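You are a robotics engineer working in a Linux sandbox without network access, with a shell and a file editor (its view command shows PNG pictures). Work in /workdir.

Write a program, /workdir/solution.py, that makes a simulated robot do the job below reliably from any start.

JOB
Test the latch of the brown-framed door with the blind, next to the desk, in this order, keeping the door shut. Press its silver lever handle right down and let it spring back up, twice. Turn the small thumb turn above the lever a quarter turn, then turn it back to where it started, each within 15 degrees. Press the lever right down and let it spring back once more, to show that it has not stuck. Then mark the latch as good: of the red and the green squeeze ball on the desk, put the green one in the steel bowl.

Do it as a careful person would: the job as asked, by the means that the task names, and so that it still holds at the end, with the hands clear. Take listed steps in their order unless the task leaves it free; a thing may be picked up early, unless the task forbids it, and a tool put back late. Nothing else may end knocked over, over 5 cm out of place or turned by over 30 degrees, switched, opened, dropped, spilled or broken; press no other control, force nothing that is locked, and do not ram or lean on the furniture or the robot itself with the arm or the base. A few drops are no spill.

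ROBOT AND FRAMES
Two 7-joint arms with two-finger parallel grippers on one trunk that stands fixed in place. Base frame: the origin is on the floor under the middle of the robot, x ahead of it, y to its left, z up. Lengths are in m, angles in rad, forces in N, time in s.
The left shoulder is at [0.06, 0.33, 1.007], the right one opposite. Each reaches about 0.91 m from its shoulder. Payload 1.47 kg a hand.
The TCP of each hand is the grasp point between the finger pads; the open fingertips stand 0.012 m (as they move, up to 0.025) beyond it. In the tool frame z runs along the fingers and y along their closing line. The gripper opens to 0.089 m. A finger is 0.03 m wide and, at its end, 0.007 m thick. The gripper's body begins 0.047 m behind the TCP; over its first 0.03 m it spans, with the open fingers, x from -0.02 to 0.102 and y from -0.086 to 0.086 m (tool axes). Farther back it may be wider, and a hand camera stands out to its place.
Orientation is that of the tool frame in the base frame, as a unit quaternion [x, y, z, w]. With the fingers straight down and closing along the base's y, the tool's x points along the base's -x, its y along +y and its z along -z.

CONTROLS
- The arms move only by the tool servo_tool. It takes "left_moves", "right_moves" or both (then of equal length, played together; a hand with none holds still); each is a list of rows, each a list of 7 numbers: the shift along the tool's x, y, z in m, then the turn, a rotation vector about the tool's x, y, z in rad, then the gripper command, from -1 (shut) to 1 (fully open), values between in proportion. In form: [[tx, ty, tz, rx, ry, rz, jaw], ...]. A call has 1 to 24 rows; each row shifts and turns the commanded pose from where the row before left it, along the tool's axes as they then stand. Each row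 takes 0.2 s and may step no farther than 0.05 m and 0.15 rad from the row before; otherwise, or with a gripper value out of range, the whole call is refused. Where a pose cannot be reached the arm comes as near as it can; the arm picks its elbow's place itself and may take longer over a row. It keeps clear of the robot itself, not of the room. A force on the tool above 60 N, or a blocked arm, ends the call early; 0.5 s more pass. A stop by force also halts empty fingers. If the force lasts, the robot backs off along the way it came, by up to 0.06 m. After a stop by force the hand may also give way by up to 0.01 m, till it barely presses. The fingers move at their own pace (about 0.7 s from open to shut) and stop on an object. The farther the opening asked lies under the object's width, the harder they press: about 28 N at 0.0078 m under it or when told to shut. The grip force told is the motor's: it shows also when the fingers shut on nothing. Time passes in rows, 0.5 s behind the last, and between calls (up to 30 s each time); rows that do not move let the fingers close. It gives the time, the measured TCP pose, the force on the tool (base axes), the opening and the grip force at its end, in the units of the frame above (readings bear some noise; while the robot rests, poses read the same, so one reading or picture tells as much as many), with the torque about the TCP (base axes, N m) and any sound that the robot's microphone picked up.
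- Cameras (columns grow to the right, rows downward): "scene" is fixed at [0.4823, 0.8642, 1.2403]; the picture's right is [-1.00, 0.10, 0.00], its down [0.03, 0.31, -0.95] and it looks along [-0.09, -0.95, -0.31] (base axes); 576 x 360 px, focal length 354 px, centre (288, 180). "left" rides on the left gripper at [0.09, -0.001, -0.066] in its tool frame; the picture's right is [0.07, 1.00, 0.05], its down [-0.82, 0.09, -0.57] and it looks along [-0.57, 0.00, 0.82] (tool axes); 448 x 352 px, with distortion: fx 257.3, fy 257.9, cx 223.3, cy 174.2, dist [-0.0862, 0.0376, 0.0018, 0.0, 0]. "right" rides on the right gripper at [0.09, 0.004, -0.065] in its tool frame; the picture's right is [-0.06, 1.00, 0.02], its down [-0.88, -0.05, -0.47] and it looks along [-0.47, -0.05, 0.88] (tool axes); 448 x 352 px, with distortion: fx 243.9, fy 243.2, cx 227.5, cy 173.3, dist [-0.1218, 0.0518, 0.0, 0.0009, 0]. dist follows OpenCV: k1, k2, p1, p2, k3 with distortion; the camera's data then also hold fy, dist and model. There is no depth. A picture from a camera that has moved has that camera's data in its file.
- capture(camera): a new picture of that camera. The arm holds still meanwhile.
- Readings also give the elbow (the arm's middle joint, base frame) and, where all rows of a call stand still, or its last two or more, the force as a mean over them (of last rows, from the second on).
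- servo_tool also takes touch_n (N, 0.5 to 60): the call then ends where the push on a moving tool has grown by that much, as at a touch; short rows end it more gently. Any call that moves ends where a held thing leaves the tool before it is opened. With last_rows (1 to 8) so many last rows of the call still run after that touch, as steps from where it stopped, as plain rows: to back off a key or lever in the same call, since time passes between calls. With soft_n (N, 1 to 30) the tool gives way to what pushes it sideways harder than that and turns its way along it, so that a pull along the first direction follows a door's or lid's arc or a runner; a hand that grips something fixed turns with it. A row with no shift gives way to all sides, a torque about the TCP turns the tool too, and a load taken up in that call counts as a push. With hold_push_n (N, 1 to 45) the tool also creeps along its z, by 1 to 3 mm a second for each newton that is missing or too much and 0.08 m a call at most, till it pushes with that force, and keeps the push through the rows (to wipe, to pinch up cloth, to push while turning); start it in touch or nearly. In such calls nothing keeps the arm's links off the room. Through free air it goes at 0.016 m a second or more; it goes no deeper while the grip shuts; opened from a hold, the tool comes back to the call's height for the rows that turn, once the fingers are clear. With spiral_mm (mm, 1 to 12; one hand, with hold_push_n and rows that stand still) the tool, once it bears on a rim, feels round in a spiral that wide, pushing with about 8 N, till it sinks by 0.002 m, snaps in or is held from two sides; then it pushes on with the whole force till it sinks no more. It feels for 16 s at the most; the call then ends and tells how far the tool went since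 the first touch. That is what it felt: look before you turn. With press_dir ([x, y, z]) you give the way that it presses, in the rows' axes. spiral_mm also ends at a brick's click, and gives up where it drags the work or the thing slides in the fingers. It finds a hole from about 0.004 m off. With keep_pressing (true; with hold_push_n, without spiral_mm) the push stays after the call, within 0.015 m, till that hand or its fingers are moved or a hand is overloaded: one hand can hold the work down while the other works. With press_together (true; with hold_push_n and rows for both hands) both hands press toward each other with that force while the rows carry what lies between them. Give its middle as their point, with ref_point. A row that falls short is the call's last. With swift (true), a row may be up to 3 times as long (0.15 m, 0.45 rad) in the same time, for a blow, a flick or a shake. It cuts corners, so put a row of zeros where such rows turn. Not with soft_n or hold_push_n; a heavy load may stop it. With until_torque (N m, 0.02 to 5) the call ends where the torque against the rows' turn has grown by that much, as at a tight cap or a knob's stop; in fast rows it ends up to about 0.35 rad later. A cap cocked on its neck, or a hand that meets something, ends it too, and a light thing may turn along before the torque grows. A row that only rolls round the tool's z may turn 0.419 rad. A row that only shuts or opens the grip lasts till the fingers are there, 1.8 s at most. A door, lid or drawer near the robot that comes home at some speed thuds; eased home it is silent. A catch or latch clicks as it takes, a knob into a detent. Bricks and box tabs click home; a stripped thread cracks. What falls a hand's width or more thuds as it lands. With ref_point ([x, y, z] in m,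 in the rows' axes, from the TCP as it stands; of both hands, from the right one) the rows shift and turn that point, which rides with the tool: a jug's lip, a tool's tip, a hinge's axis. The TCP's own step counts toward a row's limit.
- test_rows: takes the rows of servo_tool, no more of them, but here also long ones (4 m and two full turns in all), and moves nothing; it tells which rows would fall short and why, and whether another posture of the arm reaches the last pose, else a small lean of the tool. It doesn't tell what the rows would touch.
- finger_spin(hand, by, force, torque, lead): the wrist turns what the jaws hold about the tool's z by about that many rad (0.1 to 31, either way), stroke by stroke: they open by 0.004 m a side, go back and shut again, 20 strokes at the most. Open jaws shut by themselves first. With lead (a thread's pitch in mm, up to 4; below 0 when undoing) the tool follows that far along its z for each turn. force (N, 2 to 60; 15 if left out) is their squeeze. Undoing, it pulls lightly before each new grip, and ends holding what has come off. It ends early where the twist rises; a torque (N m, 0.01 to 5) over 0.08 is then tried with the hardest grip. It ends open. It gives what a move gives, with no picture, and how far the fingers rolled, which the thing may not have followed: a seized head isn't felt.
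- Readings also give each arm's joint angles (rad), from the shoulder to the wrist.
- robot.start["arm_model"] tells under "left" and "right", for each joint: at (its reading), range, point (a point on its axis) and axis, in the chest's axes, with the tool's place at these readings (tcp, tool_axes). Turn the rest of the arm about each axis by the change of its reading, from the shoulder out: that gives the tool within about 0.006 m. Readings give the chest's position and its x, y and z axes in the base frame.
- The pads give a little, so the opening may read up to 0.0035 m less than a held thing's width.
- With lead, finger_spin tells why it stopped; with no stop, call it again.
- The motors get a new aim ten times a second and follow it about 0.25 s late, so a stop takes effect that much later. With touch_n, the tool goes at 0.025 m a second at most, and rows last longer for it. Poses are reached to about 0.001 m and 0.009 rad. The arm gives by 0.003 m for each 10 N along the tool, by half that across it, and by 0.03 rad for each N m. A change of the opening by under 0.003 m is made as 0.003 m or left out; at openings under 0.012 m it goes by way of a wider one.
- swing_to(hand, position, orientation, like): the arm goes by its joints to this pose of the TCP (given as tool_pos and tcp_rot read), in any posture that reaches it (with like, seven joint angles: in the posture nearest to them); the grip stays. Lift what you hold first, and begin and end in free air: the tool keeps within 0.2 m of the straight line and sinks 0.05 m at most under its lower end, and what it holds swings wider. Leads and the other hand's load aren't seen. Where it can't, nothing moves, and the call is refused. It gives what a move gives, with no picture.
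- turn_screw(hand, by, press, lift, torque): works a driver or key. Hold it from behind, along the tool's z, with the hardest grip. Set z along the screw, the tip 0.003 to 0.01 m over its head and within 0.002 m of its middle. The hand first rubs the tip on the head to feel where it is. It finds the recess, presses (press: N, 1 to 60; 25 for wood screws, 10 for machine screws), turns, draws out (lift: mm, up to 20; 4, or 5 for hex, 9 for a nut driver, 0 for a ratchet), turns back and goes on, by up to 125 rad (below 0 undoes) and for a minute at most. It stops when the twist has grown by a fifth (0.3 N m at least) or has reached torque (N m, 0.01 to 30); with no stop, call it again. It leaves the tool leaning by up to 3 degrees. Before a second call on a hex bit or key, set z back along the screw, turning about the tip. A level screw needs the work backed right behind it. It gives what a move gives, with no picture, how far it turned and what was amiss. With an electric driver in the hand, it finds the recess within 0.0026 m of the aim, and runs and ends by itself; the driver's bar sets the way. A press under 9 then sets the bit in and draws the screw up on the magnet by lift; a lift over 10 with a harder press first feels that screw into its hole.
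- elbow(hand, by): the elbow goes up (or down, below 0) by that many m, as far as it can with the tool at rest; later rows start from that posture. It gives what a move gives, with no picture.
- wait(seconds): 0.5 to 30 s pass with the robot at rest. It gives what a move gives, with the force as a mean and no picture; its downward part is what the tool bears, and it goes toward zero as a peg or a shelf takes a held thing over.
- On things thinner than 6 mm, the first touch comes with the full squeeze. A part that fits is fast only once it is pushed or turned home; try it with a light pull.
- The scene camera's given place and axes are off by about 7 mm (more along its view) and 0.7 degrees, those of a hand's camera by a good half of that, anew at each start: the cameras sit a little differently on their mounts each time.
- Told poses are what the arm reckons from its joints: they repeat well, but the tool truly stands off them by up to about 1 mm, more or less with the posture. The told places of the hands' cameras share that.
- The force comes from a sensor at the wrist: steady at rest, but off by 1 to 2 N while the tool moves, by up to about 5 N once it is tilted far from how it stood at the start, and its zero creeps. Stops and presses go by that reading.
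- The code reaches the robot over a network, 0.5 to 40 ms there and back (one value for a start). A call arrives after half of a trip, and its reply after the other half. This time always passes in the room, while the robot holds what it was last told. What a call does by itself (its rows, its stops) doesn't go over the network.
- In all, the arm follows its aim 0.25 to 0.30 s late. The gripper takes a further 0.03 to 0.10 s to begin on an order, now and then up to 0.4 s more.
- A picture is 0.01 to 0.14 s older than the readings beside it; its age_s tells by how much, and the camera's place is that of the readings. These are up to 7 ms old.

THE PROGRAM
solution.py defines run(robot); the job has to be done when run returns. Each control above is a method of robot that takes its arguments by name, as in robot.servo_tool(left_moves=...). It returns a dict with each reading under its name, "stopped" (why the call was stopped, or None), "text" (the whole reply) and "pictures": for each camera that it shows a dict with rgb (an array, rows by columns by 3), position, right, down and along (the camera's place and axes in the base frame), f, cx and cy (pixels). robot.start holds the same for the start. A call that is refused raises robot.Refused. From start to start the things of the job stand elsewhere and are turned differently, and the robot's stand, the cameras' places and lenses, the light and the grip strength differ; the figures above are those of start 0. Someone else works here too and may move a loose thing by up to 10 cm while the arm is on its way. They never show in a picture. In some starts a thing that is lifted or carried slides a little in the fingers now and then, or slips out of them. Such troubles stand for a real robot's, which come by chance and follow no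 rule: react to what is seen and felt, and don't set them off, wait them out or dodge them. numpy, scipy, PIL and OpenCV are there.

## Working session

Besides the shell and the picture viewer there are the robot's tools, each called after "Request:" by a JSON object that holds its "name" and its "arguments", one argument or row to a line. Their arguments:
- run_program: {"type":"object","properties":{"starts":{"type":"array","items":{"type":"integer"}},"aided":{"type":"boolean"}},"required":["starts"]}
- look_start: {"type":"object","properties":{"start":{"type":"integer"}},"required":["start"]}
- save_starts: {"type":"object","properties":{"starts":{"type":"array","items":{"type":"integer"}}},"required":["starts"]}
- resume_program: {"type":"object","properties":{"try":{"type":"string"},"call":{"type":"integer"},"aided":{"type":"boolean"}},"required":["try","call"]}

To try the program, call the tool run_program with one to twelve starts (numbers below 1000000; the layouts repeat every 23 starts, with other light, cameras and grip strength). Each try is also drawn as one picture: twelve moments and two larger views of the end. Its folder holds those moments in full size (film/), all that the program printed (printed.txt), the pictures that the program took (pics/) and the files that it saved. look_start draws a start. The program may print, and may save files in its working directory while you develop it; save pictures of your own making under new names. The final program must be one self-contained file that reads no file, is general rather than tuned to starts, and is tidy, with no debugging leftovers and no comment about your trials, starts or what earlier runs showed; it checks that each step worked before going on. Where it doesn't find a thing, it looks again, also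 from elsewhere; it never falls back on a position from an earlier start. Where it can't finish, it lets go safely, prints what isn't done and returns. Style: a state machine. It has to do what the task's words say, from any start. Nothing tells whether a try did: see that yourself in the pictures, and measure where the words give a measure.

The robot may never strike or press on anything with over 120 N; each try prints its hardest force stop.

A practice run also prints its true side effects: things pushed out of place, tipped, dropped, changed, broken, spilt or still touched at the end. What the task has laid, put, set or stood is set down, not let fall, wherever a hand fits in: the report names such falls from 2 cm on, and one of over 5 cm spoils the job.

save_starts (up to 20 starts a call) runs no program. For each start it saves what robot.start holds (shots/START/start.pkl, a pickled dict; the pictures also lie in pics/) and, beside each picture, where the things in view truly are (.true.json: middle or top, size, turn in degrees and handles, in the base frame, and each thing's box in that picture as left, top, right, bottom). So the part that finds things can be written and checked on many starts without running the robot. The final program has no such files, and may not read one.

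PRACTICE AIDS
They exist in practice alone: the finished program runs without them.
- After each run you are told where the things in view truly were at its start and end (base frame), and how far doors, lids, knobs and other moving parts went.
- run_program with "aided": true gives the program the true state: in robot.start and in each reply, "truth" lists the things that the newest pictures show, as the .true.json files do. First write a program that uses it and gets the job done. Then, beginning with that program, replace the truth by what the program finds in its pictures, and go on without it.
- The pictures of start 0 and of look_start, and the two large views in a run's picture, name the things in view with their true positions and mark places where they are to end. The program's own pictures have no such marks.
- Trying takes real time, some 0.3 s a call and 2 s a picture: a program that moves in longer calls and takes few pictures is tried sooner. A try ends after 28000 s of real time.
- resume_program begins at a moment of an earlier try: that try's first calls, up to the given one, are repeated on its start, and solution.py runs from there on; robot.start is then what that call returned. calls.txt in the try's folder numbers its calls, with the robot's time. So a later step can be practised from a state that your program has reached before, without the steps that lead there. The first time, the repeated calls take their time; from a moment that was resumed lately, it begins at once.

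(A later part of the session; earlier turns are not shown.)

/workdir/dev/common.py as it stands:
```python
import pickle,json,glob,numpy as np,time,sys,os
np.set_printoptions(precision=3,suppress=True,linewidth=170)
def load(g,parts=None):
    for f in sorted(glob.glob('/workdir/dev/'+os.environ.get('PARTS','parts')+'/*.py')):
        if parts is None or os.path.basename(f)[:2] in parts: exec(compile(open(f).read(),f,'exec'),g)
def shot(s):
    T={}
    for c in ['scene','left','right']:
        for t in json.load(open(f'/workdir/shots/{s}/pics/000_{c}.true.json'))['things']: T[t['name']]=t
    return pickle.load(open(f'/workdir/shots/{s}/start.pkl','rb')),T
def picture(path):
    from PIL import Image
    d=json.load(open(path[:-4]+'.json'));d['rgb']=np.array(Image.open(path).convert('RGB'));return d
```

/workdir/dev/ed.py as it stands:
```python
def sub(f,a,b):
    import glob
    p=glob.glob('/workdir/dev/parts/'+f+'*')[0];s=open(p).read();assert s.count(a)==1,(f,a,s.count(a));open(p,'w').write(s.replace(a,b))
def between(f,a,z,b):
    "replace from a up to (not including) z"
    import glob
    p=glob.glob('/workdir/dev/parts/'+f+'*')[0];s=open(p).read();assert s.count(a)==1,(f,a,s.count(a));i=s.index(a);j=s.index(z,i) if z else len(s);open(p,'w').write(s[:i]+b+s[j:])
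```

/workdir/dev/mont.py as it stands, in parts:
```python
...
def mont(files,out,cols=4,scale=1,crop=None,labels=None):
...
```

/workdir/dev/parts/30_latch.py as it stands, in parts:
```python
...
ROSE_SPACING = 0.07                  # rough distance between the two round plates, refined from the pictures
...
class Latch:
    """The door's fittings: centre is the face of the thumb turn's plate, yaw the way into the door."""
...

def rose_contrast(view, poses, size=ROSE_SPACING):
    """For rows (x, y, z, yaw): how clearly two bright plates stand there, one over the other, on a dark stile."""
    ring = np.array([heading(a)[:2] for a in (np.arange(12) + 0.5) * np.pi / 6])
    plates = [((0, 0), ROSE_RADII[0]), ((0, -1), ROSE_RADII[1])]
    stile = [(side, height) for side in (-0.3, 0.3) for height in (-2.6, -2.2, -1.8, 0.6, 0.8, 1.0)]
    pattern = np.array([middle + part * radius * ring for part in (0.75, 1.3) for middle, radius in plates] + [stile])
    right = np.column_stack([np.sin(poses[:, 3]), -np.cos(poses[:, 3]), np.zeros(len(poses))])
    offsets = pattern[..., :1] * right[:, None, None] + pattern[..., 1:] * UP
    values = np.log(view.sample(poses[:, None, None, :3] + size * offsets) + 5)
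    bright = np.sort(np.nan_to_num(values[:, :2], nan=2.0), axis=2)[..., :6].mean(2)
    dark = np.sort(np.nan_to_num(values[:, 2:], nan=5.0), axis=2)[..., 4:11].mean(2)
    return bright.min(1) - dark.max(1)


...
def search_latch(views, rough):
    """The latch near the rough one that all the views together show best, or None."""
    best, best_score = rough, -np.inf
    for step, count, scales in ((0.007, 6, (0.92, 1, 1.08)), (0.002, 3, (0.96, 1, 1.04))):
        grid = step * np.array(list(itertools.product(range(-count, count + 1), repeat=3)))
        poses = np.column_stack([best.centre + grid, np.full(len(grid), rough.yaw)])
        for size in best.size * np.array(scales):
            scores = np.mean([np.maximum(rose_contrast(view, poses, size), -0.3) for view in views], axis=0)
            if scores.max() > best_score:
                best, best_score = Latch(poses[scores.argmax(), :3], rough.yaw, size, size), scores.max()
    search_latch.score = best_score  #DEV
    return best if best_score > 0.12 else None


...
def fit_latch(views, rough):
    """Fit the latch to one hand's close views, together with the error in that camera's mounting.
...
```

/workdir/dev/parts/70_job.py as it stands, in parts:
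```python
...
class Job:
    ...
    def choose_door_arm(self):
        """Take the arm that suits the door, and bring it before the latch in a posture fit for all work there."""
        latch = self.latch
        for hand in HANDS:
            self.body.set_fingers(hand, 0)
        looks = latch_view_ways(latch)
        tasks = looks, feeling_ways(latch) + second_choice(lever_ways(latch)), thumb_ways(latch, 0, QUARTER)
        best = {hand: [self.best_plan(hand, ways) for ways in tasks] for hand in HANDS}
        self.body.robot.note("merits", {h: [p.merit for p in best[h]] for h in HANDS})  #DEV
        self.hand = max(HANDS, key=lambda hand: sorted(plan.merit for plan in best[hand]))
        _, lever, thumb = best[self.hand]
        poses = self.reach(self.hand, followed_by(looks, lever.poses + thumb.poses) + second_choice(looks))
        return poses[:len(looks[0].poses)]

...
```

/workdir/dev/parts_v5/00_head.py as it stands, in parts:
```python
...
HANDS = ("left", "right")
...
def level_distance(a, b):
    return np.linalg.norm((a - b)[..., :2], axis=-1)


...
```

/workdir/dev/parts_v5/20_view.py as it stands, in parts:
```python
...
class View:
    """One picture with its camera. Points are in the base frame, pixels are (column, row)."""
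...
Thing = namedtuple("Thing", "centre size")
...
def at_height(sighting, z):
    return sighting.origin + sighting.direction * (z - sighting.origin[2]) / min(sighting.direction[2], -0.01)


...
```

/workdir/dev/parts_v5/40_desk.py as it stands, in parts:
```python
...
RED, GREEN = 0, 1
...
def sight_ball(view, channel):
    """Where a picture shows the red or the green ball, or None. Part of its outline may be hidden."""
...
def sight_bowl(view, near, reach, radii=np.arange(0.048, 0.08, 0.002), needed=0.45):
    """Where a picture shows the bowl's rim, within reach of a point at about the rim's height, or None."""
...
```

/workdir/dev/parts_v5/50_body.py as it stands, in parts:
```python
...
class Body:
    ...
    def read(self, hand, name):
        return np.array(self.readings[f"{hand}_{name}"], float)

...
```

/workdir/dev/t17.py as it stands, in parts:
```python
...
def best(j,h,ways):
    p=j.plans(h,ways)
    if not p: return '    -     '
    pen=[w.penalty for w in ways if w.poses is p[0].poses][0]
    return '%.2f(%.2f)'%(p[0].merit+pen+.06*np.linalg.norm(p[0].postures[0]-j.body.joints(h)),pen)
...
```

Request:
{"name": "run_program", "arguments": {
  "starts": [57,85,82,73,47,49,63,80]
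}}

```text
start 57: the program ran to its end; ended at 228 s after 167 calls; force stops 0; side effects: none; picture: runs/028_start57/film.png
truly, at the start (base frame, m): courtyard door lever middle [0.411, -0.544, 1.026], turned to -0.0 degrees (shut 0.0, open 40.0); courtyard door thumb turn middle [0.49, -0.536, 1.091], turned to -0.0 degrees (shut 0.0, open 90.0); green squeeze ball middle [0.41, 0.071, 0.782]; steel finger bath bowl middle [0.605, -0.026, 0.777], turned 0.0 degrees; courtyard door middle [0.28, -0.772, 1.116], turned to 0.0 degrees (shut 0.0, open 80.0)
truly, at the end (base frame, m): courtyard door thumb turn middle [0.49, -0.536, 1.091], turned to -0.0 degrees (shut 0.0, open 90.0); green squeeze ball middle [0.606, -0.023, 0.785]; steel finger bath bowl middle [0.605, -0.026, 0.777], turned 0.0 degrees; red squeeze ball middle [0.509, 0.181, 0.782]
truly, parts that move: courtyard door lever turns from 0 (shut) to 40 (open) degrees: -0 at the start, -0 to 40 on the way, -0 at the end; courtyard door thumb turn turns from 0 (shut) to 90 (open) degrees: -0 at the start, -0 to 88.9 on the way, -0 at the end; courtyard door turns from 0 (shut) to 80 (open) degrees: 0 at the start, 0 to 0 on the way, 0 at the end; right desk drawer slides from 0 (shut) to 311 (open) mm: 0 at the start, 0 to 0 on the way, 0 at the end
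rough Thing(centre=array([ 0.4671294 , -0.53921363,  1.09009148]), size=np.float64(0.06389606136174261)) -42.0
Thumb turn at [ 0.46   -0.5376  1.0912]; the door faces -41.6 degrees.
The lever is seen level (1 degrees).
The thumb turn is seen at -1 degrees.
felt 0.0081
First press of the lever: stop felt, after 39 degrees and 12 N.
The lever is seen level (1 degrees).
Second press of the lever: stop felt, after 40 degrees and 15 N.
The lever is seen level (2 degrees).
touch 0.0015717591550456524
Quarter turn of the thumb turn: turned by 89 degrees.
The thumb turn is seen at -1 degrees.
Turning the thumb turn back: seen 0 degrees from where it started.
Last press of the lever: stop felt, after 39 degrees and 13 N.
The lever is seen level (0 degrees).
Green ball at [0.403 0.07  0.776], bowl's rim at [ 0.603 -0.03   0.797].
grip 0.0461 2.9
lowered 0.001
The ball lies 9 mm from the middle of the bowl.
Done: the latch is tested and the green ball lies in the bowl.

start 85: the program ran to its end; ended at 340 s after 235 calls; force stops 0; side effects: none; picture: runs/028_start85/film.png
truly, at the start (base frame, m): courtyard door lever middle [0.283, -0.402, 1.014], turned to -0.0 degrees (shut 0.0, open 40.0); courtyard door thumb turn middle [0.362, -0.401, 1.078], turned to -0.0 degrees (shut 0.0, open 90.0); green squeeze ball middle [0.336, 0.212, 0.771]; steel finger bath bowl middle [0.5, 0.17, 0.768], turned 34.0 degrees; courtyard door middle [0.132, -0.618, 1.103], turned to 0.0 degrees (shut 0.0, open 80.0)
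truly, at the end (base frame, m): courtyard door thumb turn middle [0.362, -0.401, 1.079], turned to 0.1 degrees (shut 0.0, open 90.0); green squeeze ball middle [0.5, 0.169, 0.775]; steel finger bath bowl middle [0.5, 0.17, 0.768], turned 34.0 degrees; red squeeze ball middle [0.445, 0.313, 0.771]; right desk drawer middle [0.507, 0.343, 0.666], slid to 0.0 (shut 0.0, open 0.312)
truly, parts that move: courtyard door lever turns from 0 (shut) to 40 (open) degrees: -0 at the start, -0 to 40 on the way, -0 at the end; courtyard door thumb turn turns from 0 (shut) to 90 (open) degrees: -0 at the start, -0 to 90 on the way, 0.1 at the end; courtyard door turns from 0 (shut) to 80 (open) degrees: 0 at the start, 0 to 0 on the way, -0 at the end; right desk drawer slides from 0 (shut) to 312 (open) mm: 0 at the start, 0 to 0 on the way, 0 at the end
rough Thing(centre=array([ 0.33468567, -0.40782907,  1.07993913]), size=np.float64(0.06730092138725885)) -47.0
MEASURE_LATCH: the latch was not recognised from close by
rough Thing(centre=array([ 0.33377756, -0.40128122,  1.07865707]), size=np.float64(0.06588346973953853)) -47.5
Thumb turn at [ 0.3348 -0.4086  1.0768]; the door faces -47.6 degrees.
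The lever is seen level (1 degrees).
The thumb turn is seen at 0 degrees.
felt 0.0012
First press of the lever: stop felt, after 39 degrees and 32 N.
The lever is seen level (0 degrees).
Second press of the lever: stop felt, after 40 degrees and 32 N.
The lever is seen level (-1 degrees).
touch 0.0002110245645180776
Quarter turn of the thumb turn: turned by 90 degrees.
The thumb turn is seen at 1 degrees.
Turning the thumb turn back: seen 1 degrees from where it started.
Last press of the lever: stop felt, after 40 degrees and 32 N.
The lever is seen level (-1 degrees).
Green ball at [0.338 0.208 0.765], bowl's rim at [0.505 0.164 0.787].
grip 0.0448 2.8
lowered 0.0001
The ball lies 5 mm from the middle of the bowl.
Done: the latch is tested and the green ball lies in the bowl.

start 82: the program ran to its end; ended at 262 s after 189 calls; force stops 0; side effects: none; picture: runs/028_start82/film.png
truly, at the start (base frame, m): courtyard door lever middle [0.31, -0.482, 1.196], turned to -0.0 degrees (shut 0.0, open 40.0); courtyard door thumb turn middle [0.401, -0.479, 1.272], turned to -0.0 degrees (shut 0.0, open 90.0); green squeeze ball middle [0.359, 0.227, 0.909]; steel finger bath bowl middle [0.466, 0.107, 0.909], turned 122.0 degrees; red squeeze ball middle [0.483, 0.345, 0.909]
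truly, at the end (base frame, m): courtyard door lever middle [0.31, -0.482, 1.196], turned to -0.0 degrees (shut 0.0, open 40.0); courtyard door thumb turn middle [0.401, -0.479, 1.272], turned to -0.0 degrees (shut 0.0, open 90.0); green squeeze ball middle [0.468, 0.107, 0.914]; steel finger bath bowl middle [0.466, 0.107, 0.909], turned 122.0 degrees
truly, parts that move: courtyard door lever turns from 0 (shut) to 40 (open) degrees: -0 at the start, -0 to 40 on the way, -0 at the end; courtyard door thumb turn turns from 0 (shut) to 90 (open) degrees: -0 at the start, -0 to 89.9 on the way, -0 at the end; courtyard door turns from 0 (shut) to 80 (open) degrees: 0 at the start, 0 to 0.1 on the way, -0 at the end; right desk drawer slides from 0 (shut) to 359 (open) mm: -0 at the start, -0 to -0 on the way, -0 at the end
rough Thing(centre=array([ 0.3695568 , -0.45984395,  1.27867828]), size=np.float64(0.07355276272063764)) -46.25
Thumb turn at [ 0.3698 -0.4862  1.2717]; the door faces -46.0 degrees.
The lever is seen level (1 degrees).
The thumb turn is seen at 0 degrees.
felt 0.0018
First press of the lever: stop felt, after 40 degrees and 22 N.
The lever is seen level (4 degrees).
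Second press of the lever: stop felt, after 40 degrees and 22 N.
The lever is seen level (5 degrees).
touch 0.0012462453492456977
Quarter turn of the thumb turn: turned by 90 degrees.
The thumb turn is seen at 0 degrees.
Turning the thumb turn back: seen 0 degrees from where it started.
Last press of the lever: stop felt, after 40 degrees and 29 N.
The lever is seen level (5 degrees).
Green ball at [0.359 0.229 0.911], bowl's rim at [0.469 0.109 0.938].
grip 0.054 2.9
lowered 0.0029
CHECK_BALL: the ball and the bowl are not both in view
Green ball at [0.471 0.106 0.918], bowl's rim at [0.465 0.104 0.936].
Done: the latch is tested and the green ball lies in the bowl.

start 73: the program ran to its end; ended at 222 s after 159 calls; force stops 0; side effects: none; picture: runs/028_start73/film.png
truly, at the start (base frame, m): courtyard door lever middle [0.265, -0.444, 1.147], turned to -0.0 degrees (shut 0.0, open 40.0); courtyard door thumb turn middle [0.355, -0.45, 1.221], turned to -0.0 degrees (shut 0.0, open 90.0); green squeeze ball middle [0.381, 0.251, 0.872]; steel finger bath bowl middle [0.687, 0.014, 0.869], turned 52.0 degrees; red squeeze ball middle [0.514, 0.356, 0.872]; courtyard door middle [0.073, -0.676, 1.249], turned to 0.0 degrees (shut 0.0, open 80.0)
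truly, at the end (base frame, m): courtyard door lever middle [0.265, -0.444, 1.147], turned to -0.0 degrees (shut 0.0, open 40.0); courtyard door thumb turn middle [0.355, -0.45, 1.221], turned to -0.0 degrees (shut 0.0, open 90.0); green squeeze ball middle [0.694, 0.009, 0.877]; steel finger bath bowl middle [0.687, 0.014, 0.869], turned 52.0 degrees; courtyard door middle [0.073, -0.676, 1.249], turned to -0.0 degrees (shut 0.0, open 80.0); red squeeze ball middle [0.514, 0.356, 0.872]
truly, parts that move: courtyard door lever turns from 0 (shut) to 40 (open) degrees: -0 at the start, -0 to 40 on the way, -0 at the end; courtyard door thumb turn turns from 0 (shut) to 90 (open) degrees: -0 at the start, -0 to 89.9 on the way, -0 at the end; courtyard door turns from 0 (shut) to 80 (open) degrees: 0 at the start, 0 to 0 on the way, -0 at the end
rough Thing(centre=array([ 0.32071362, -0.45106892,  1.21332114]), size=np.float64(0.07004180701354654)) -52.0
Thumb turn at [ 0.3198 -0.4509  1.2215]; the door faces -51.6 degrees.
The lever is seen level (0 degrees).
The thumb turn is seen at 0 degrees.
felt 0.0059
First press of the lever: stop felt, after 41 degrees and 34 N.
The lever is seen level (-6 degrees).
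Second press of the lever: stop felt, after 41 degrees and 34 N.
The lever is seen level (-6 degrees).
touch 0.0012230951191378938
Quarter turn of the thumb turn: turned by 90 degrees.
The thumb turn is seen at 0 degrees.
Turning the thumb turn back: seen 0 degrees from where it started.
Last press of the lever: stop felt, after 41 degrees and 32 N.
The lever is seen level (-5 degrees).
Green ball at [0.378 0.255 0.877], bowl's rim at [0.683 0.016 0.897].
grip 0.0512 4.1
lowered 0.0012
The ball lies 21 mm from the middle of the bowl.
Done: the latch is tested and the green ball lies in the bowl.

start 47: the program ran to its end; ended at 215 s after 154 calls; force stops 0; side effects: none; picture: runs/028_start47/film.png
truly, at the start (base frame, m): courtyard door lever middle [0.373, -0.39, 0.928], turned to -0.0 degrees (shut 0.0, open 40.0); courtyard door thumb turn middle [0.451, -0.385, 0.988], turned to -0.0 degrees (shut 0.0, open 90.0); green squeeze ball middle [0.387, 0.227, 0.708]; steel finger bath bowl middle [0.644, 0.087, 0.702], turned -5.0 degrees; courtyard door middle [0.236, -0.615, 1.01], turned to 0.0 degrees (shut 0.0, open 80.0)
truly, at the end (base frame, m): courtyard door lever middle [0.373, -0.39, 0.928], turned to -0.0 degrees (shut 0.0, open 40.0); courtyard door thumb turn middle [0.451, -0.385, 0.988], turned to 0.2 degrees (shut 0.0, open 90.0); green squeeze ball middle [0.649, 0.089, 0.712]; steel finger bath bowl middle [0.646, 0.087, 0.702], turned -5.0 degrees; red squeeze ball middle [0.489, 0.334, 0.708]; right desk drawer middle [0.549, 0.368, 0.61], slid to -0.0 (shut 0.0, open 0.312)
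truly, parts that move: courtyard door lever turns from 0 (shut) to 40 (open) degrees: -0 at the start, -0 to 40 on the way, -0 at the end; courtyard door thumb turn turns from 0 (shut) to 90 (open) degrees: -0 at the start, -0 to 89.9 on the way, 0.2 at the end; courtyard door turns from 0 (shut) to 80 (open) degrees: 0 at the start, 0 to 0 on the way, -0 at the end; right desk drawer slides from 0 (shut) to 312 (open) mm: -0 at the start, -0 to -0 on the way, -0 at the end
rough Thing(centre=array([ 0.42605402, -0.38450808,  0.99402552]), size=np.float64(0.062074235081705904)) -43.5
Thumb turn at [ 0.4306 -0.4028  0.9866]; the door faces -43.8 degrees.
The lever is seen level (1 degrees).
The thumb turn is seen at 0 degrees.
felt -0.0086
First press of the lever: stop felt, after 41 degrees and 17 N.
The lever is seen level (1 degrees).
Second press of the lever: stop felt, after 41 degrees and 12 N.
The lever is seen level (1 degrees).
touch 9.730634403532548e-06
Quarter turn of the thumb turn: turned by 90 degrees.
The thumb turn is seen at 1 degrees.
Turning the thumb turn back: seen 1 degrees from where it started.
Last press of the lever: stop felt, after 41 degrees and 12 N.
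The lever is seen level (1 degrees).
Green ball at [0.39  0.224 0.712], bowl's rim at [0.637 0.089 0.729].
grip 0.0429 4.7
lowered -0.0001
The ball lies 17 mm from the middle of the bowl.
Done: the latch is tested and the green ball lies in the bowl.

start 49: the program ran to its end; ended at 213 s after 163 calls; force stops 0; side effects: none; picture: runs/028_start49/film.png
truly, at the start (base frame, m): courtyard door lever middle [0.386, -0.321, 0.939], turned to -0.0 degrees (shut 0.0, open 40.0); courtyard door thumb turn middle [0.465, -0.309, 1.0], turned to -0.0 degrees (shut 0.0, open 90.0); green squeeze ball middle [0.345, 0.305, 0.716]; steel finger bath bowl middle [0.448, 0.251, 0.711], turned -112.0 degrees; courtyard door middle [0.268, -0.562, 1.023], turned to 0.0 degrees (shut 0.0, open 80.0)
truly, at the end (base frame, m): courtyard door lever middle [0.386, -0.321, 0.939], turned to -0.0 degrees (shut 0.0, open 40.0); courtyard door thumb turn middle [0.465, -0.309, 1.0], turned to -0.0 degrees (shut 0.0, open 90.0); green squeeze ball middle [0.448, 0.25, 0.72]; steel finger bath bowl middle [0.448, 0.251, 0.711], turned -112.0 degrees; red squeeze ball middle [0.439, 0.423, 0.716]
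truly, parts that move: courtyard door lever turns from 0 (shut) to 40 (open) degrees: -0 at the start, -0 to 40 on the way, -0 at the end; courtyard door thumb turn turns from 0 (shut) to 90 (open) degrees: -0 at the start, -0 to 90 on the way, -0 at the end; courtyard door turns from 0 (shut) to 80 (open) degrees: 0 at the start, 0 to 0 on the way, -0 at the end; right desk drawer slides from 0 (shut) to 317 (open) mm: -0 at the start, -0 to -0 on the way, -0 at the end
rough Thing(centre=array([ 0.43986348, -0.31670801,  1.00016679]), size=np.float64(0.06339865640810358)) -38.75
Thumb turn at [ 0.4378 -0.3167  0.9994]; the door faces -38.5 degrees.
The lever is seen level (0 degrees).
The thumb turn is seen at 0 degrees.
felt 0.0045
First press of the lever: stop felt, after 40 degrees and 19 N.
The lever is seen level (-1 degrees).
Second press of the lever: stop felt, after 40 degrees and 18 N.
The lever is seen level (-1 degrees).
touch 2.117310079818377e-06
Quarter turn of the thumb turn: turned by 90 degrees.
The thumb turn is seen at 0 degrees.
Turning the thumb turn back: seen 0 degrees from where it started.
Last press of the lever: stop felt, after 40 degrees and 18 N.
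The lever is seen level (-1 degrees).
Green ball at [0.344 0.308 0.72 ], bowl's rim at [0.446 0.254 0.738].
grip 0.0456 3.2
lowered 0.0012
CHECK_BALL: the ball and the bowl are not both in view
Green ball at [0.447 0.252 0.732], bowl's rim at [0.444 0.252 0.743].
Done: the latch is tested and the green ball lies in the bowl.

start 63: the program ran to its end; ended at 194 s after 145 calls; force stops 0; side effects: none; picture: runs/028_start63/film.png
truly, at the start (base frame, m): courtyard door lever middle [0.772, -0.243, 1.114], turned to -0.0 degrees (shut 0.0, open 40.0); courtyard door thumb turn middle [0.836, -0.182, 1.185], turned to -0.0 degrees (shut 0.0, open 90.0); green squeeze ball middle [0.347, 0.298, 0.849]; steel finger bath bowl middle [0.707, 0.335, 0.844], turned -83.0 degrees
truly, at the end (base frame, m): courtyard door lever middle [0.772, -0.243, 1.114], turned to -0.0 degrees (shut 0.0, open 40.0); courtyard door thumb turn middle [0.836, -0.182, 1.185], turned to -0.0 degrees (shut 0.0, open 90.0); green squeeze ball middle [0.705, 0.33, 0.853]; steel finger bath bowl middle [0.707, 0.335, 0.844], turned -83.0 degrees; courtyard door middle [0.813, -0.534, 1.212], turned to -0.0 degrees (shut 0.0, open 80.0)
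truly, parts that move: courtyard door lever turns from 0 (shut) to 40 (open) degrees: -0 at the start, -0 to 40 on the way, -0 at the end; courtyard door thumb turn turns from 0 (shut) to 90 (open) degrees: -0 at the start, -0 to 89.9 on the way, -0 at the end; courtyard door turns from 0 (shut) to 80 (open) degrees: 0 at the start, 0 to 0 on the way, -0 at the end; right desk drawer slides from 0 (shut) to 348 (open) mm: 0 at the start, 0 to 0 on the way, 0 at the end
rough Thing(centre=array([ 0.81087072, -0.19951205,  1.18315141]), size=np.float64(0.07140554242075825)) -4.0
Thumb turn at [ 0.8194 -0.2077  1.1846]; the door faces -4.5 degrees.
The lever is seen level (0 degrees).
The thumb turn is seen at 0 degrees.
felt -0.0005
First press of the lever: stop felt, after 41 degrees and 32 N.
The lever is seen level (-1 degrees).
Second press of the lever: stop felt, after 41 degrees and 35 N.
The lever is seen level (0 degrees).
touch 0.0016745951570824277
Quarter turn of the thumb turn: turned by 90 degrees.
The thumb turn is seen at 0 degrees.
Turning the thumb turn back: seen 0 degrees from where it started.
Last press of the lever: stop felt, after 41 degrees and 32 N.
The lever is seen level (-1 degrees).
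Green ball at [0.348 0.298 0.846], bowl's rim at [0.7   0.337 0.871].
grip 0.0512 3.8
lowered 0.0038
The ball lies 3 mm from the middle of the bowl.
Done: the latch is tested and the green ball lies in the bowl.

start 80: the program ran to its end; ended at 229 s after 176 calls; force stops 0; side effects: none; picture: runs/028_start80/film.png
truly, at the start (base frame, m): courtyard door lever middle [0.411, -0.544, 1.026], turned to -0.0 degrees (shut 0.0, open 40.0); courtyard door thumb turn middle [0.49, -0.536, 1.091], turned to -0.0 degrees (shut 0.0, open 90.0); green squeeze ball middle [0.41, 0.071, 0.782]; steel finger bath bowl middle [0.605, -0.026, 0.777], turned 0.0 degrees
truly, at the end (base frame, m): green squeeze ball middle [0.606, -0.026, 0.785]; steel finger bath bowl middle [0.605, -0.026, 0.777], turned 0.0 degrees; red squeeze ball middle [0.509, 0.181, 0.782]; right desk drawer middle [0.568, 0.216, 0.676], slid to 0.0 (shut 0.0, open 0.311)
truly, parts that move: courtyard door lever turns from 0 (shut) to 40 (open) degrees: -0 at the start, -0 to 40 on the way, -0 at the end; courtyard door thumb turn turns from 0 (shut) to 90 (open) degrees: -0 at the start, -0 to 90 on the way, -0 at the end; right desk drawer slides from 0 (shut) to 311 (open) mm: 0 at the start, 0 to 0 on the way, 0 at the end; courtyard door turns from 0 (shut) to 80 (open) degrees: 0 at the start, 0 to 0 on the way, -0 at the end
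rough Thing(centre=array([ 0.46199269, -0.53845867,  1.0929717 ]), size=np.float64(0.06581496327999381)) -42.0
Thumb turn at [ 0.4667 -0.5524  1.09  ]; the door faces -42.1 degrees.
The lever is seen level (1 degrees).
The thumb turn is seen at 0 degrees.
felt -0.0063
First press of the lever: stop felt, after 40 degrees and 25 N.
The lever is seen level (0 degrees).
Second press of the lever: stop felt, after 41 degrees and 25 N.
The lever is seen level (1 degrees).
touch 0.0013135762017075173
Quarter turn of the thumb turn: turned by 90 degrees.
The thumb turn is seen at 0 degrees.
Turning the thumb turn back: seen 0 degrees from where it started.
Last press of the lever: stop felt, after 41 degrees and 25 N.
The lever is seen level (2 degrees).
Green ball at [0.41  0.07  0.784], bowl's rim at [ 0.6   -0.025  0.804].
grip 0.0437 3.2
lowered 0.0008
The ball lies 23 mm from the middle of the bowl.
Done: the latch is tested and the green ball lies in the bowl.
```

```bash
cd /workdir/dev && export OMP_NUM_THREADS=1 OPENBLAS_NUM_THREADS=1 && ls ../runs/028_start85/pics/*.png | xargs -n1 basename | tr '\n' ' '; python3 ana.py 0 ../runs/028_*; cat mont.py
```

```text
000_left.png 000_right.png 000_scene.png 008_left.png 024_left.png 041_right.png 043_right.png 045_right.png 048_right.png 052_left.png 058_left.png 080_left.png 088_left.png 098_left.png 121_left.png 124_left.png 126_left.png 128_left.png 136_left.png 151_left.png 166_left.png 193_left.png 220_left.png 225_scene.png 235_left.png 239_left.png 253_left.png 255_left.png 257_left.png 262_left.png 271_left.png /028_start73 FIND_DOOR off left [ 1.28 -1.32 -0.72  2.65  0.6   0.65 -1.73] D 1.07 dd 0.183 oth 0.337 ease 1.00
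/028_start73 FIND_DOOR off left [ 1.24 -1.47 -0.83  2.81  0.85  0.48 -1.63] D 1.15 dd 0.209 oth 0.357 ease 0.87
/028_start82 FIND_DOOR REFUSED left [ 1.05 -0.49  0.42  2.6   1.53 -1.19 -0.39] oth 0.246 it found no way there; nothing moved
/028_start82 FIND_DOOR REFUSED left [ 0.88 -0.47  0.67  2.78  1.25 -1.25 -0.57] oth 0.241 it found no way there; nothing moved
import sys,numpy as np,cv2
def mont(files,out,cols=4,scale=1,crop=None,labels=None):
    ims=[]
    for i,f in enumerate(files):
        im=cv2.imread(f) if isinstance(f,str) else f
        if crop: im=im[crop[1]:crop[3],crop[0]:crop[2]]
        im=cv2.resize(im,None,fx=scale,fy=scale,interpolation=cv2.INTER_CUBIC if scale>1 else cv2.INTER_AREA)
        lab=labels[i] if labels else (f[-30:] if isinstance(f,str) else str(i))
        cv2.putText(im,lab,(3,12),0,0.4,(0,255,255),1)
        ims.append(im)
    h=max(i.shape[0] for i in ims);w=max(i.shape[1] for i in ims)
    rows=(len(ims)+cols-1)//cols
    M=np.zeros((rows*h,cols*w,3),np.uint8)
    for i,im in enumerate(ims): M[i//cols*h:i//cols*h+im.shape[0],i%cols*w:i%cols*w+im.shape[1]]=im
    cv2.imwrite(out,M)
if __name__=='__main__':
    mont(sys.argv[4:],sys.argv[1],int(sys.argv[2]),float(sys.argv[3]))
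```

```bash
cd /workdir/dev && P=../runs/028_start85/pics; python3 mont.py /tmp/m.png 4 1 $P/041_right.png $P/043_right.png $P/045_right.png $P/048_right.png $P/121_left.png $P/124_left.png $P/126_left.png $P/128_left.png; python3 ana.py 1 ../runs/028_start85 | head -40
```

```text
0.0 ['FIND_DOOR', 'left']
  reach left 1.83 [ 0.48 -1.06  0.2   2.61  1.8   0.4  -1.62] ease 0.80 z [ 0.56 -0.83  0.03] x [-0.02  0.03  1.  ] swings 4
  reach left 1.97 [-0.22 -0.91  0.42  2.29  1.06  1.47  1.81] ease 1.00 z [ 0.14 -0.68 -0.72] x [-0.06  0.72 -0.69] swings 8
22.3 ['MEASURE_LATCH', 'left']
26.7 [{'left': [np.float64(1.681617219350332), np.float64(0.6338822377665965), np.float64(1.714125987974001)], 'right': [np.float64(1.121703818767817), np.float64(0.6825455108052012), np.float64(0.6963573128976114)]}]
  reach right 0.52 [ 1.62 -0.21 -0.37  2.62 -0.93  2.23 -0.51] ease 0.97 z [ 0.39 -0.92  0.1 ] x [ 0.04 -0.09 -1.  ] swings 8
57.1 ['FIND_DOOR', 'right']
  reach left 2.11 [-0.61 -0.54  0.68  1.34  0.67  1.69  2.6 ] ease 1.00 z [ 0.38 -0.36 -0.85] x [-0.53  0.67 -0.53] swings 0
  reach left 2.11 [-0.35 -1.04  0.52  2.37  1.08  1.14  2.19] ease 1.00 z [ 0.53 -0.54 -0.66] x [-0.41  0.52 -0.75] swings 0
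  reach left 1.69 [ 0.8  -0.58  0.2   1.88 -0.33  1.31 -2.52] ease 1.00 z [ 0.61 -0.17 -0.78] x [-0.72  0.3  -0.63] swings 1
  reach left 2.04 [ 0.71 -1.07 -0.56  2.77  1.36  1.01 -1.89] ease 0.98 z [ 0.09 -0.99  0.15] x [-0.02  0.14  0.99] swings 2
  reach left 1.90 [ 0.68 -0.81  0.3   2.5  -0.15  0.58 -2.73] ease 0.82 z [ 0.64 -0.44 -0.62] x [-0.48  0.4  -0.78] swings 2
112.3 ['MEASURE_LATCH', 'right']
114.8 [{'left': [np.float64(1.7146505498187994), np.float64(0.7407881340013891), np.float64(1.653635442945676)], 'right': [np.float64(1.4755434329273236), np.float64(0.5216731065346183), -inf]}]
  reach left 1.11 [ 0.44  0.5   1.01  2.21  0.29 -0.94 -0.58] ease 1.00 z [ 0.38 -0.92 -0.1 ] x [ 0.04 -0.09  1.  ] swings 9
155.0 ['FEEL_LEVER', 'left']
  reach left 1.07 [ 0.72  0.92  0.84  1.9  -0.02 -1.03 -0.63] ease 1.00 z [ 0.23 -0.97  0.  ] x [0. 0. 1.] swings 0
167.1 ['PRESS_LEVER', 'left']
  reach left 1.13 [ 0.88  0.87  0.79  1.7   0.13 -0.89 -0.66] ease 1.00 z [ 0.23 -0.97  0.  ] x [0. 0. 1.] swings 0
181.9 ['CHECK_LEVER', 'left']
181.9 ['PRESS_LEVER', 'left']
  reach left 1.13 [ 0.88  0.86  0.78  1.7   0.13 -0.89 -0.64] ease 1.00 z [ 0.23 -0.97  0.  ] x [0. 0. 1.] swings 0
196.8 ['CHECK_LEVER', 'left']
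196.8 ['TURN_THUMB', 'left']
  reach left 1.69 [ 0.69  0.39  0.82  1.93 -2.39  0.99  2.32] ease 1.00 z [ 0.67 -0.74  0.  ] x [0. 0. 1.] swings 12
228.4 ['RETURN_THUMB', 'left']
236.7 ['PRESS_LEVER', 'left']
  reach left 0.68 [ 1.28  0.71  0.14  1.72  0.07 -0.86 -0.13] ease 1.00 z [ 0.23 -0.97  0.  ] x [0. 0. 1.] swings 10
268.0 ['CHECK_LEVER', 'left']
268.0 ['LEAVE_DOOR', 'left']
271.0 ['FIND_THINGS', 'left']
  reach left 1.81 [-0.35 -0.43 -0.72  2.72 -2.36 -1.25  0.89] ease 1.00 z [ 0.57 -0.67 -0.48] x [ 0.34 -0.34  0.88] swings 2
  reach left 2.00 [-0.19 -0.78  0.    2.66 -2.47 -0.99  1.06] ease 1.00 z [ 0.42 -0.45 -0.79] x [-0.13 -0.89  0.44] swings 0
293.9 ['PICK_BALL', 'left']
  reach left 1.70 [ 1.59 -1.03 -1.02  2.62 -0.85  1.34 -2.42] ease 1.00 z [ 0.  0. -1.] x [-0.92  0.4   0.  ] swings 10
323.0 ['CARRY_BALL', 'left']
326.3 ['SET_BALL_DOWN', 'left']
338.0 ['CHECK_BALL', 'left']
```

View /tmp/m.png

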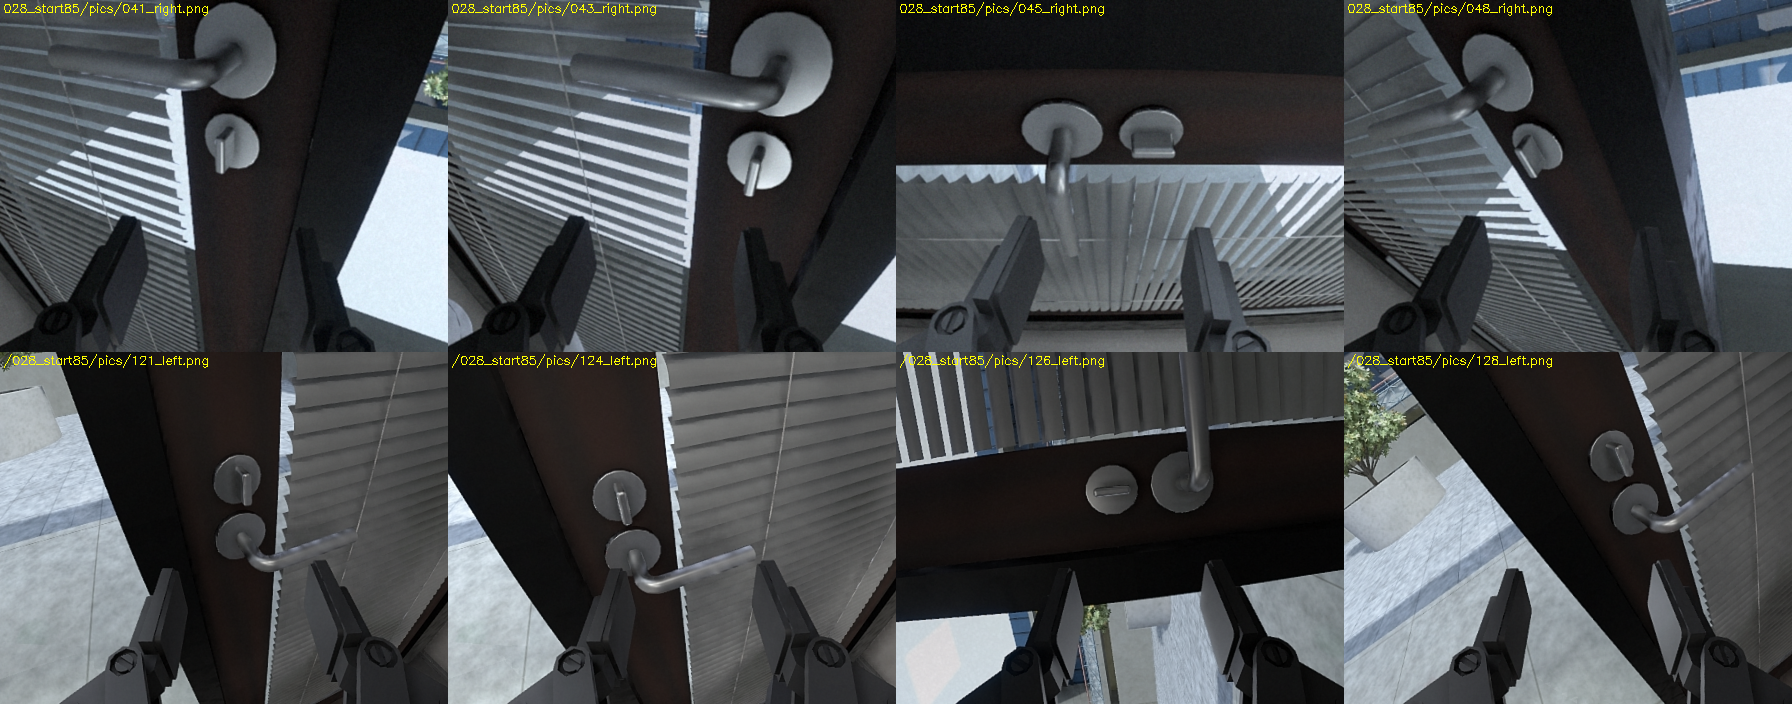

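```bash
cd /workdir/dev && export OMP_NUM_THREADS=1 OPENBLAS_NUM_THREADS=1 && cat > t35.py <<'E'
from common import *
load(globals())
P='../runs/028_start85/pics/'
views=[View(picture(P+f+'_right.png')) for f in('041','043','045','048')]
rough=Latch([0.33468567, -0.40782907,  1.07993913],np.radians(-47),.0673,.0673)
print([rose_contrast(v,np.array([[0.3356,-0.4095,1.078,rough.yaw]]),.065) for v in views])
f=search_latch(views,rough);print(f and f.centre,search_latch.score)
r=fit_latch(views,f or rough);print(r and (r[0].centre.round(4),r[0].size,r[1]),fit_latch.info[1:3])
E
python3 t35.py
```

```text
[array([-0.287], dtype=float32), array([-0.135], dtype=float32), array([0.639], dtype=float32), array([-0.019], dtype=float32)]
None 0.107854426
(array([ 0.335, -0.409,  1.079]), np.float64(0.06732163029532327), array([ 0.003, -0.001, -0.001, -0.001,  0.004, -0.002])) (np.float64(63.5), 82.75)
```

```bash
cd /workdir/dev && export OMP_NUM_THREADS=1 OPENBLAS_NUM_THREADS=1 && python3 - <<'E'
from ed import *
sub('30','''def rose_contrast(view, poses, size=ROSE_SPACING):
    """For rows (x, y, z, yaw): how clearly two bright plates stand there, one over the other, on a dark stile."""
''','''def rose_contrast(view, poses, size=ROSE_SPACING, unseen=5.0):
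    """For rows (x, y, z, yaw): how clearly two bright plates stand there, one over the other, on a dark stile.

    Parts of the stile that lie outside the picture count with the log brightness given as unseen.
    """
''')
sub('30','np.nan_to_num(values[:, 2:], nan=5.0)','np.nan_to_num(values[:, 2:], nan=unseen)')
sub('30','''            scores = np.mean([np.maximum(rose_contrast(view, poses, size), -0.3) for view in views], axis=0)
''','''            scores = np.maximum([rose_contrast(view, poses, size, unseen=3.3) for view in views], -0.3).mean(0)
''')
sub('70','''        self.hand = max(HANDS, key=lambda hand: sorted(plan.merit for plan in best[hand]))
''','''        merits = {hand: np.maximum([plan.merit for plan in best[hand]], -3) for hand in HANDS}
        self.hand = max(HANDS, key=lambda hand: merits[hand].min() + 0.3 * merits[hand].mean())
''')
E
cat > t36.py <<'E'
from common import *
load(globals())
import re
ds=sorted(glob.glob('../runs/02[3478]*/log.pkl'))
for d in ds[int(sys.argv[1])::2]:
    log=pickle.load(open(d,'rb'));s=int(re.search(r'start(\d+)',d).group(1))
    pics=sorted(p for p in glob.glob(d[:-7]+'pics/*.png') if '/000_' not in p);state='';ncap=0;V=[]
    for n,k,o in log[1:]:
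        if n=='note':
            if k['what']=='state': state=k['a'][0]
            if k['what']=='latch': final=k['a'][0]
        elif n=='capture':
            if state=='MEASURE_LATCH': V.append(View(picture(pics[ncap])))
            ncap+=1
    m=re.search(r'rough Thing\(centre=array\(\[(.*?)\]\), size=np.float64\((.*?)\)\) (\S+)',open(d[:-7]+'printed.txt').read())
    sz=float(m.group(2));rough=Latch(eval(m.group(1)),np.radians(float(m.group(3))),sz,sz)
    f=search_latch(V[:4],rough);print(s,'%.2f'%search_latch.score,(1e3*(f.centre-final)).round(),(1e3*(rough.centre-final)).round(),flush=True)
E
python3 t36.py 0 & python3 t36.py 1; wait
```

```text
26 0.63 [ 0. -0.  4.] [  9. -28. -17.]
23 0.68 [-6.  5. -2.] [-1. -2. -4.]
28 0.70 [1. 2. 6.] [-4. -0.  4.]
29 0.74 [ 5. -5. -6.] [ 5.  0. -4.]
36 0.76 [ 6. -2.  1.] [-3.  7.  6.]
39 0.73 [-2. -2.  3.] [ 3.  2. -2.]
23 0.67 [-8.  5. -0.] [-1. -2. -2.]
30 0.64 [-4. -6. -7.] [  6. -18.   0.]
31 0.88 [ 7. -3.  1.] [ 0. -3. -1.]
36 0.75 [ 5. -1.  1.] [-4. 15.  8.]
24 0.63 [ 2. -1.  4.] [ -4. -16.  -8.]
32 0.82 [6. 2. 6.] [-8. 21.  2.]
33 0.64 [-1.  4.  1.] [0. 2. 1.]
34 0.58 [ 0. -2. -1.] [  5. -28. -10.]
35 0.74 [-3.  4.  7.] [-4.  7.  5.]
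37 0.75 [5. 1. 6.] [-43.  29.   2.]
38 0.53 [3. 0. 6.] [-22.  16.   2.]
40 0.66 [-1.  3.  3.] [-1. -2.  3.]
41 0.85 [10. -5. -1.] [-1. -6. -1.]
42 0.64 [11. -9. -2.] [-1.  3.  3.]
50 0.91 [-5.  7. -2.] [-3.  4.  3.]
71 0.76 [11. -4. -1.] [2. 1. 1.]
47 0.63 [ 6. -1. -2.] [ 2. 12.  7.]
49 0.69 [ 5. -1.  1.] [-1.  3.  1.]
57 0.86 [-6.  4.  6.] [ 1.  4. -1.]
63 0.65 [-8.  1.  4.] [-8.  8. -1.]
73 0.77 [0. 5. 5.] [-3.  5. -8.]
80 0.72 [-0.  5.  7.] [-0. 10.  3.]
82 0.87 [ 5. -7. -2.] [-2. 28.  7.]
85 0.88 [-3. -1. -1.] [-1.  2.  3.]
```

```bash
cd /workdir/dev && export OMP_NUM_THREADS=1 OPENBLAS_NUM_THREADS=1 && cat > t37.py <<'E'
from common import *
load(globals())
from mont import mont
F=[]
cf=colourfulness
for d in sorted(glob.glob('../runs/02[3-8]*/log.pkl')):
    log=pickle.load(open(d,'rb'))
    state='';ncap=0;ball=bowl=None
    pics=sorted(p for p in glob.glob(d[:-7]+'pics/*.png') if '/000_' not in p)
    for n,k,o in log[1:]:
        if n=='note':
            if k['what']=='state': state=k['a'][0]
            if k['what']=='ball': ball=Thing(*k['a'][0])
            if k['what']=='things': bowl=Thing(*k['a'][1])
            continue
        if n=='capture':
            if state=='CHECK_BALL' and ball:
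                colourfulness=cf
                v=View(picture(pics[ncap]));s=sight_ball(v,GREEN)
                c=at_height(s,ball.centre[2]+.005);c[2]=bowl.centre[2]
                b=sight_bowl(v,c,0.04,needed=0.05);s0=v.score
                colourfulness=lambda v,c:v.grey*0
                b=sight_bowl(v,c,0.04,needed=0.05);s1=v.score
                print(d[8:20],'%.2f %.2f'%(s0,s1),'off %.0f'%(1e3*level_distance(c,at_height(b,c[2]))),end=' | ')
                if s0<.34: F.append(pics[ncap])
            ncap+=1
mont(F[:8],'/tmp/m.png',4,1)
E
python3 t37.py
```

```text
023_start23/ 0.36 0.97 off 4 | 023_start26/ 0.32 0.96 off 3 | 023_start28/ 0.66 0.88 off 10 | 023_start29/ 0.35 0.95 off 5 | 023_start36/ 0.39 0.94 off 4 | 023_start39/ 0.76 0.95 off 1 | 024_start23/ 0.39 0.97 off 4 | 024_start30/ 0.68 0.92 off 6 | 024_start31/ 0.79 0.92 off 6 | 024_start36/ 0.37 0.94 off 4 | 025_start0/l 0.81 0.96 off 6 | 025_start12/ 0.49 0.94 off 22 | 025_start2/l 0.61 0.72 off 8 | 025_start3/l 0.49 0.83 off 4 | 025_start9/l 0.56 0.75 off 13 | 026_start10/ 0.74 0.87 off 7 | 026_start15/ 0.47 0.86 off 3 | 026_start7/l 0.59 0.87 off 15 | 027_start24/ 0.38 0.88 off 4 | 027_start32/ 0.55 0.85 off 18 | 027_start33/ 0.35 0.87 off 6 | 027_start34/ 0.51 0.94 off 4 | 027_start35/ 0.52 0.91 off 2 | 027_start37/ 0.76 0.81 off 5 | 027_start38/ 0.26 0.95 off 1 | 027_start40/ 0.56 0.83 off 6 | 027_start41/ 0.64 0.94 off 3 | 027_start42/ 0.30 0.95 off 12 | 027_start50/ 0.67 0.81 off 6 | 027_start71/ 0.66 0.66 off 6 | 028_start47/ 0.38 0.86 off 7 | 028_start49/ 0.20 0.97 off 2 | 028_start57/ 0.52 0.81 off 8 | 028_start63/ 0.62 0.91 off 4 | 028_start73/ 0.36 0.82 off 16 | 028_start80/ 0.32 0.94 off 3 | 028_start82/ 0.24 0.93 off 2 | 028_start85/ 0.43 0.95 off 2 | 
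```

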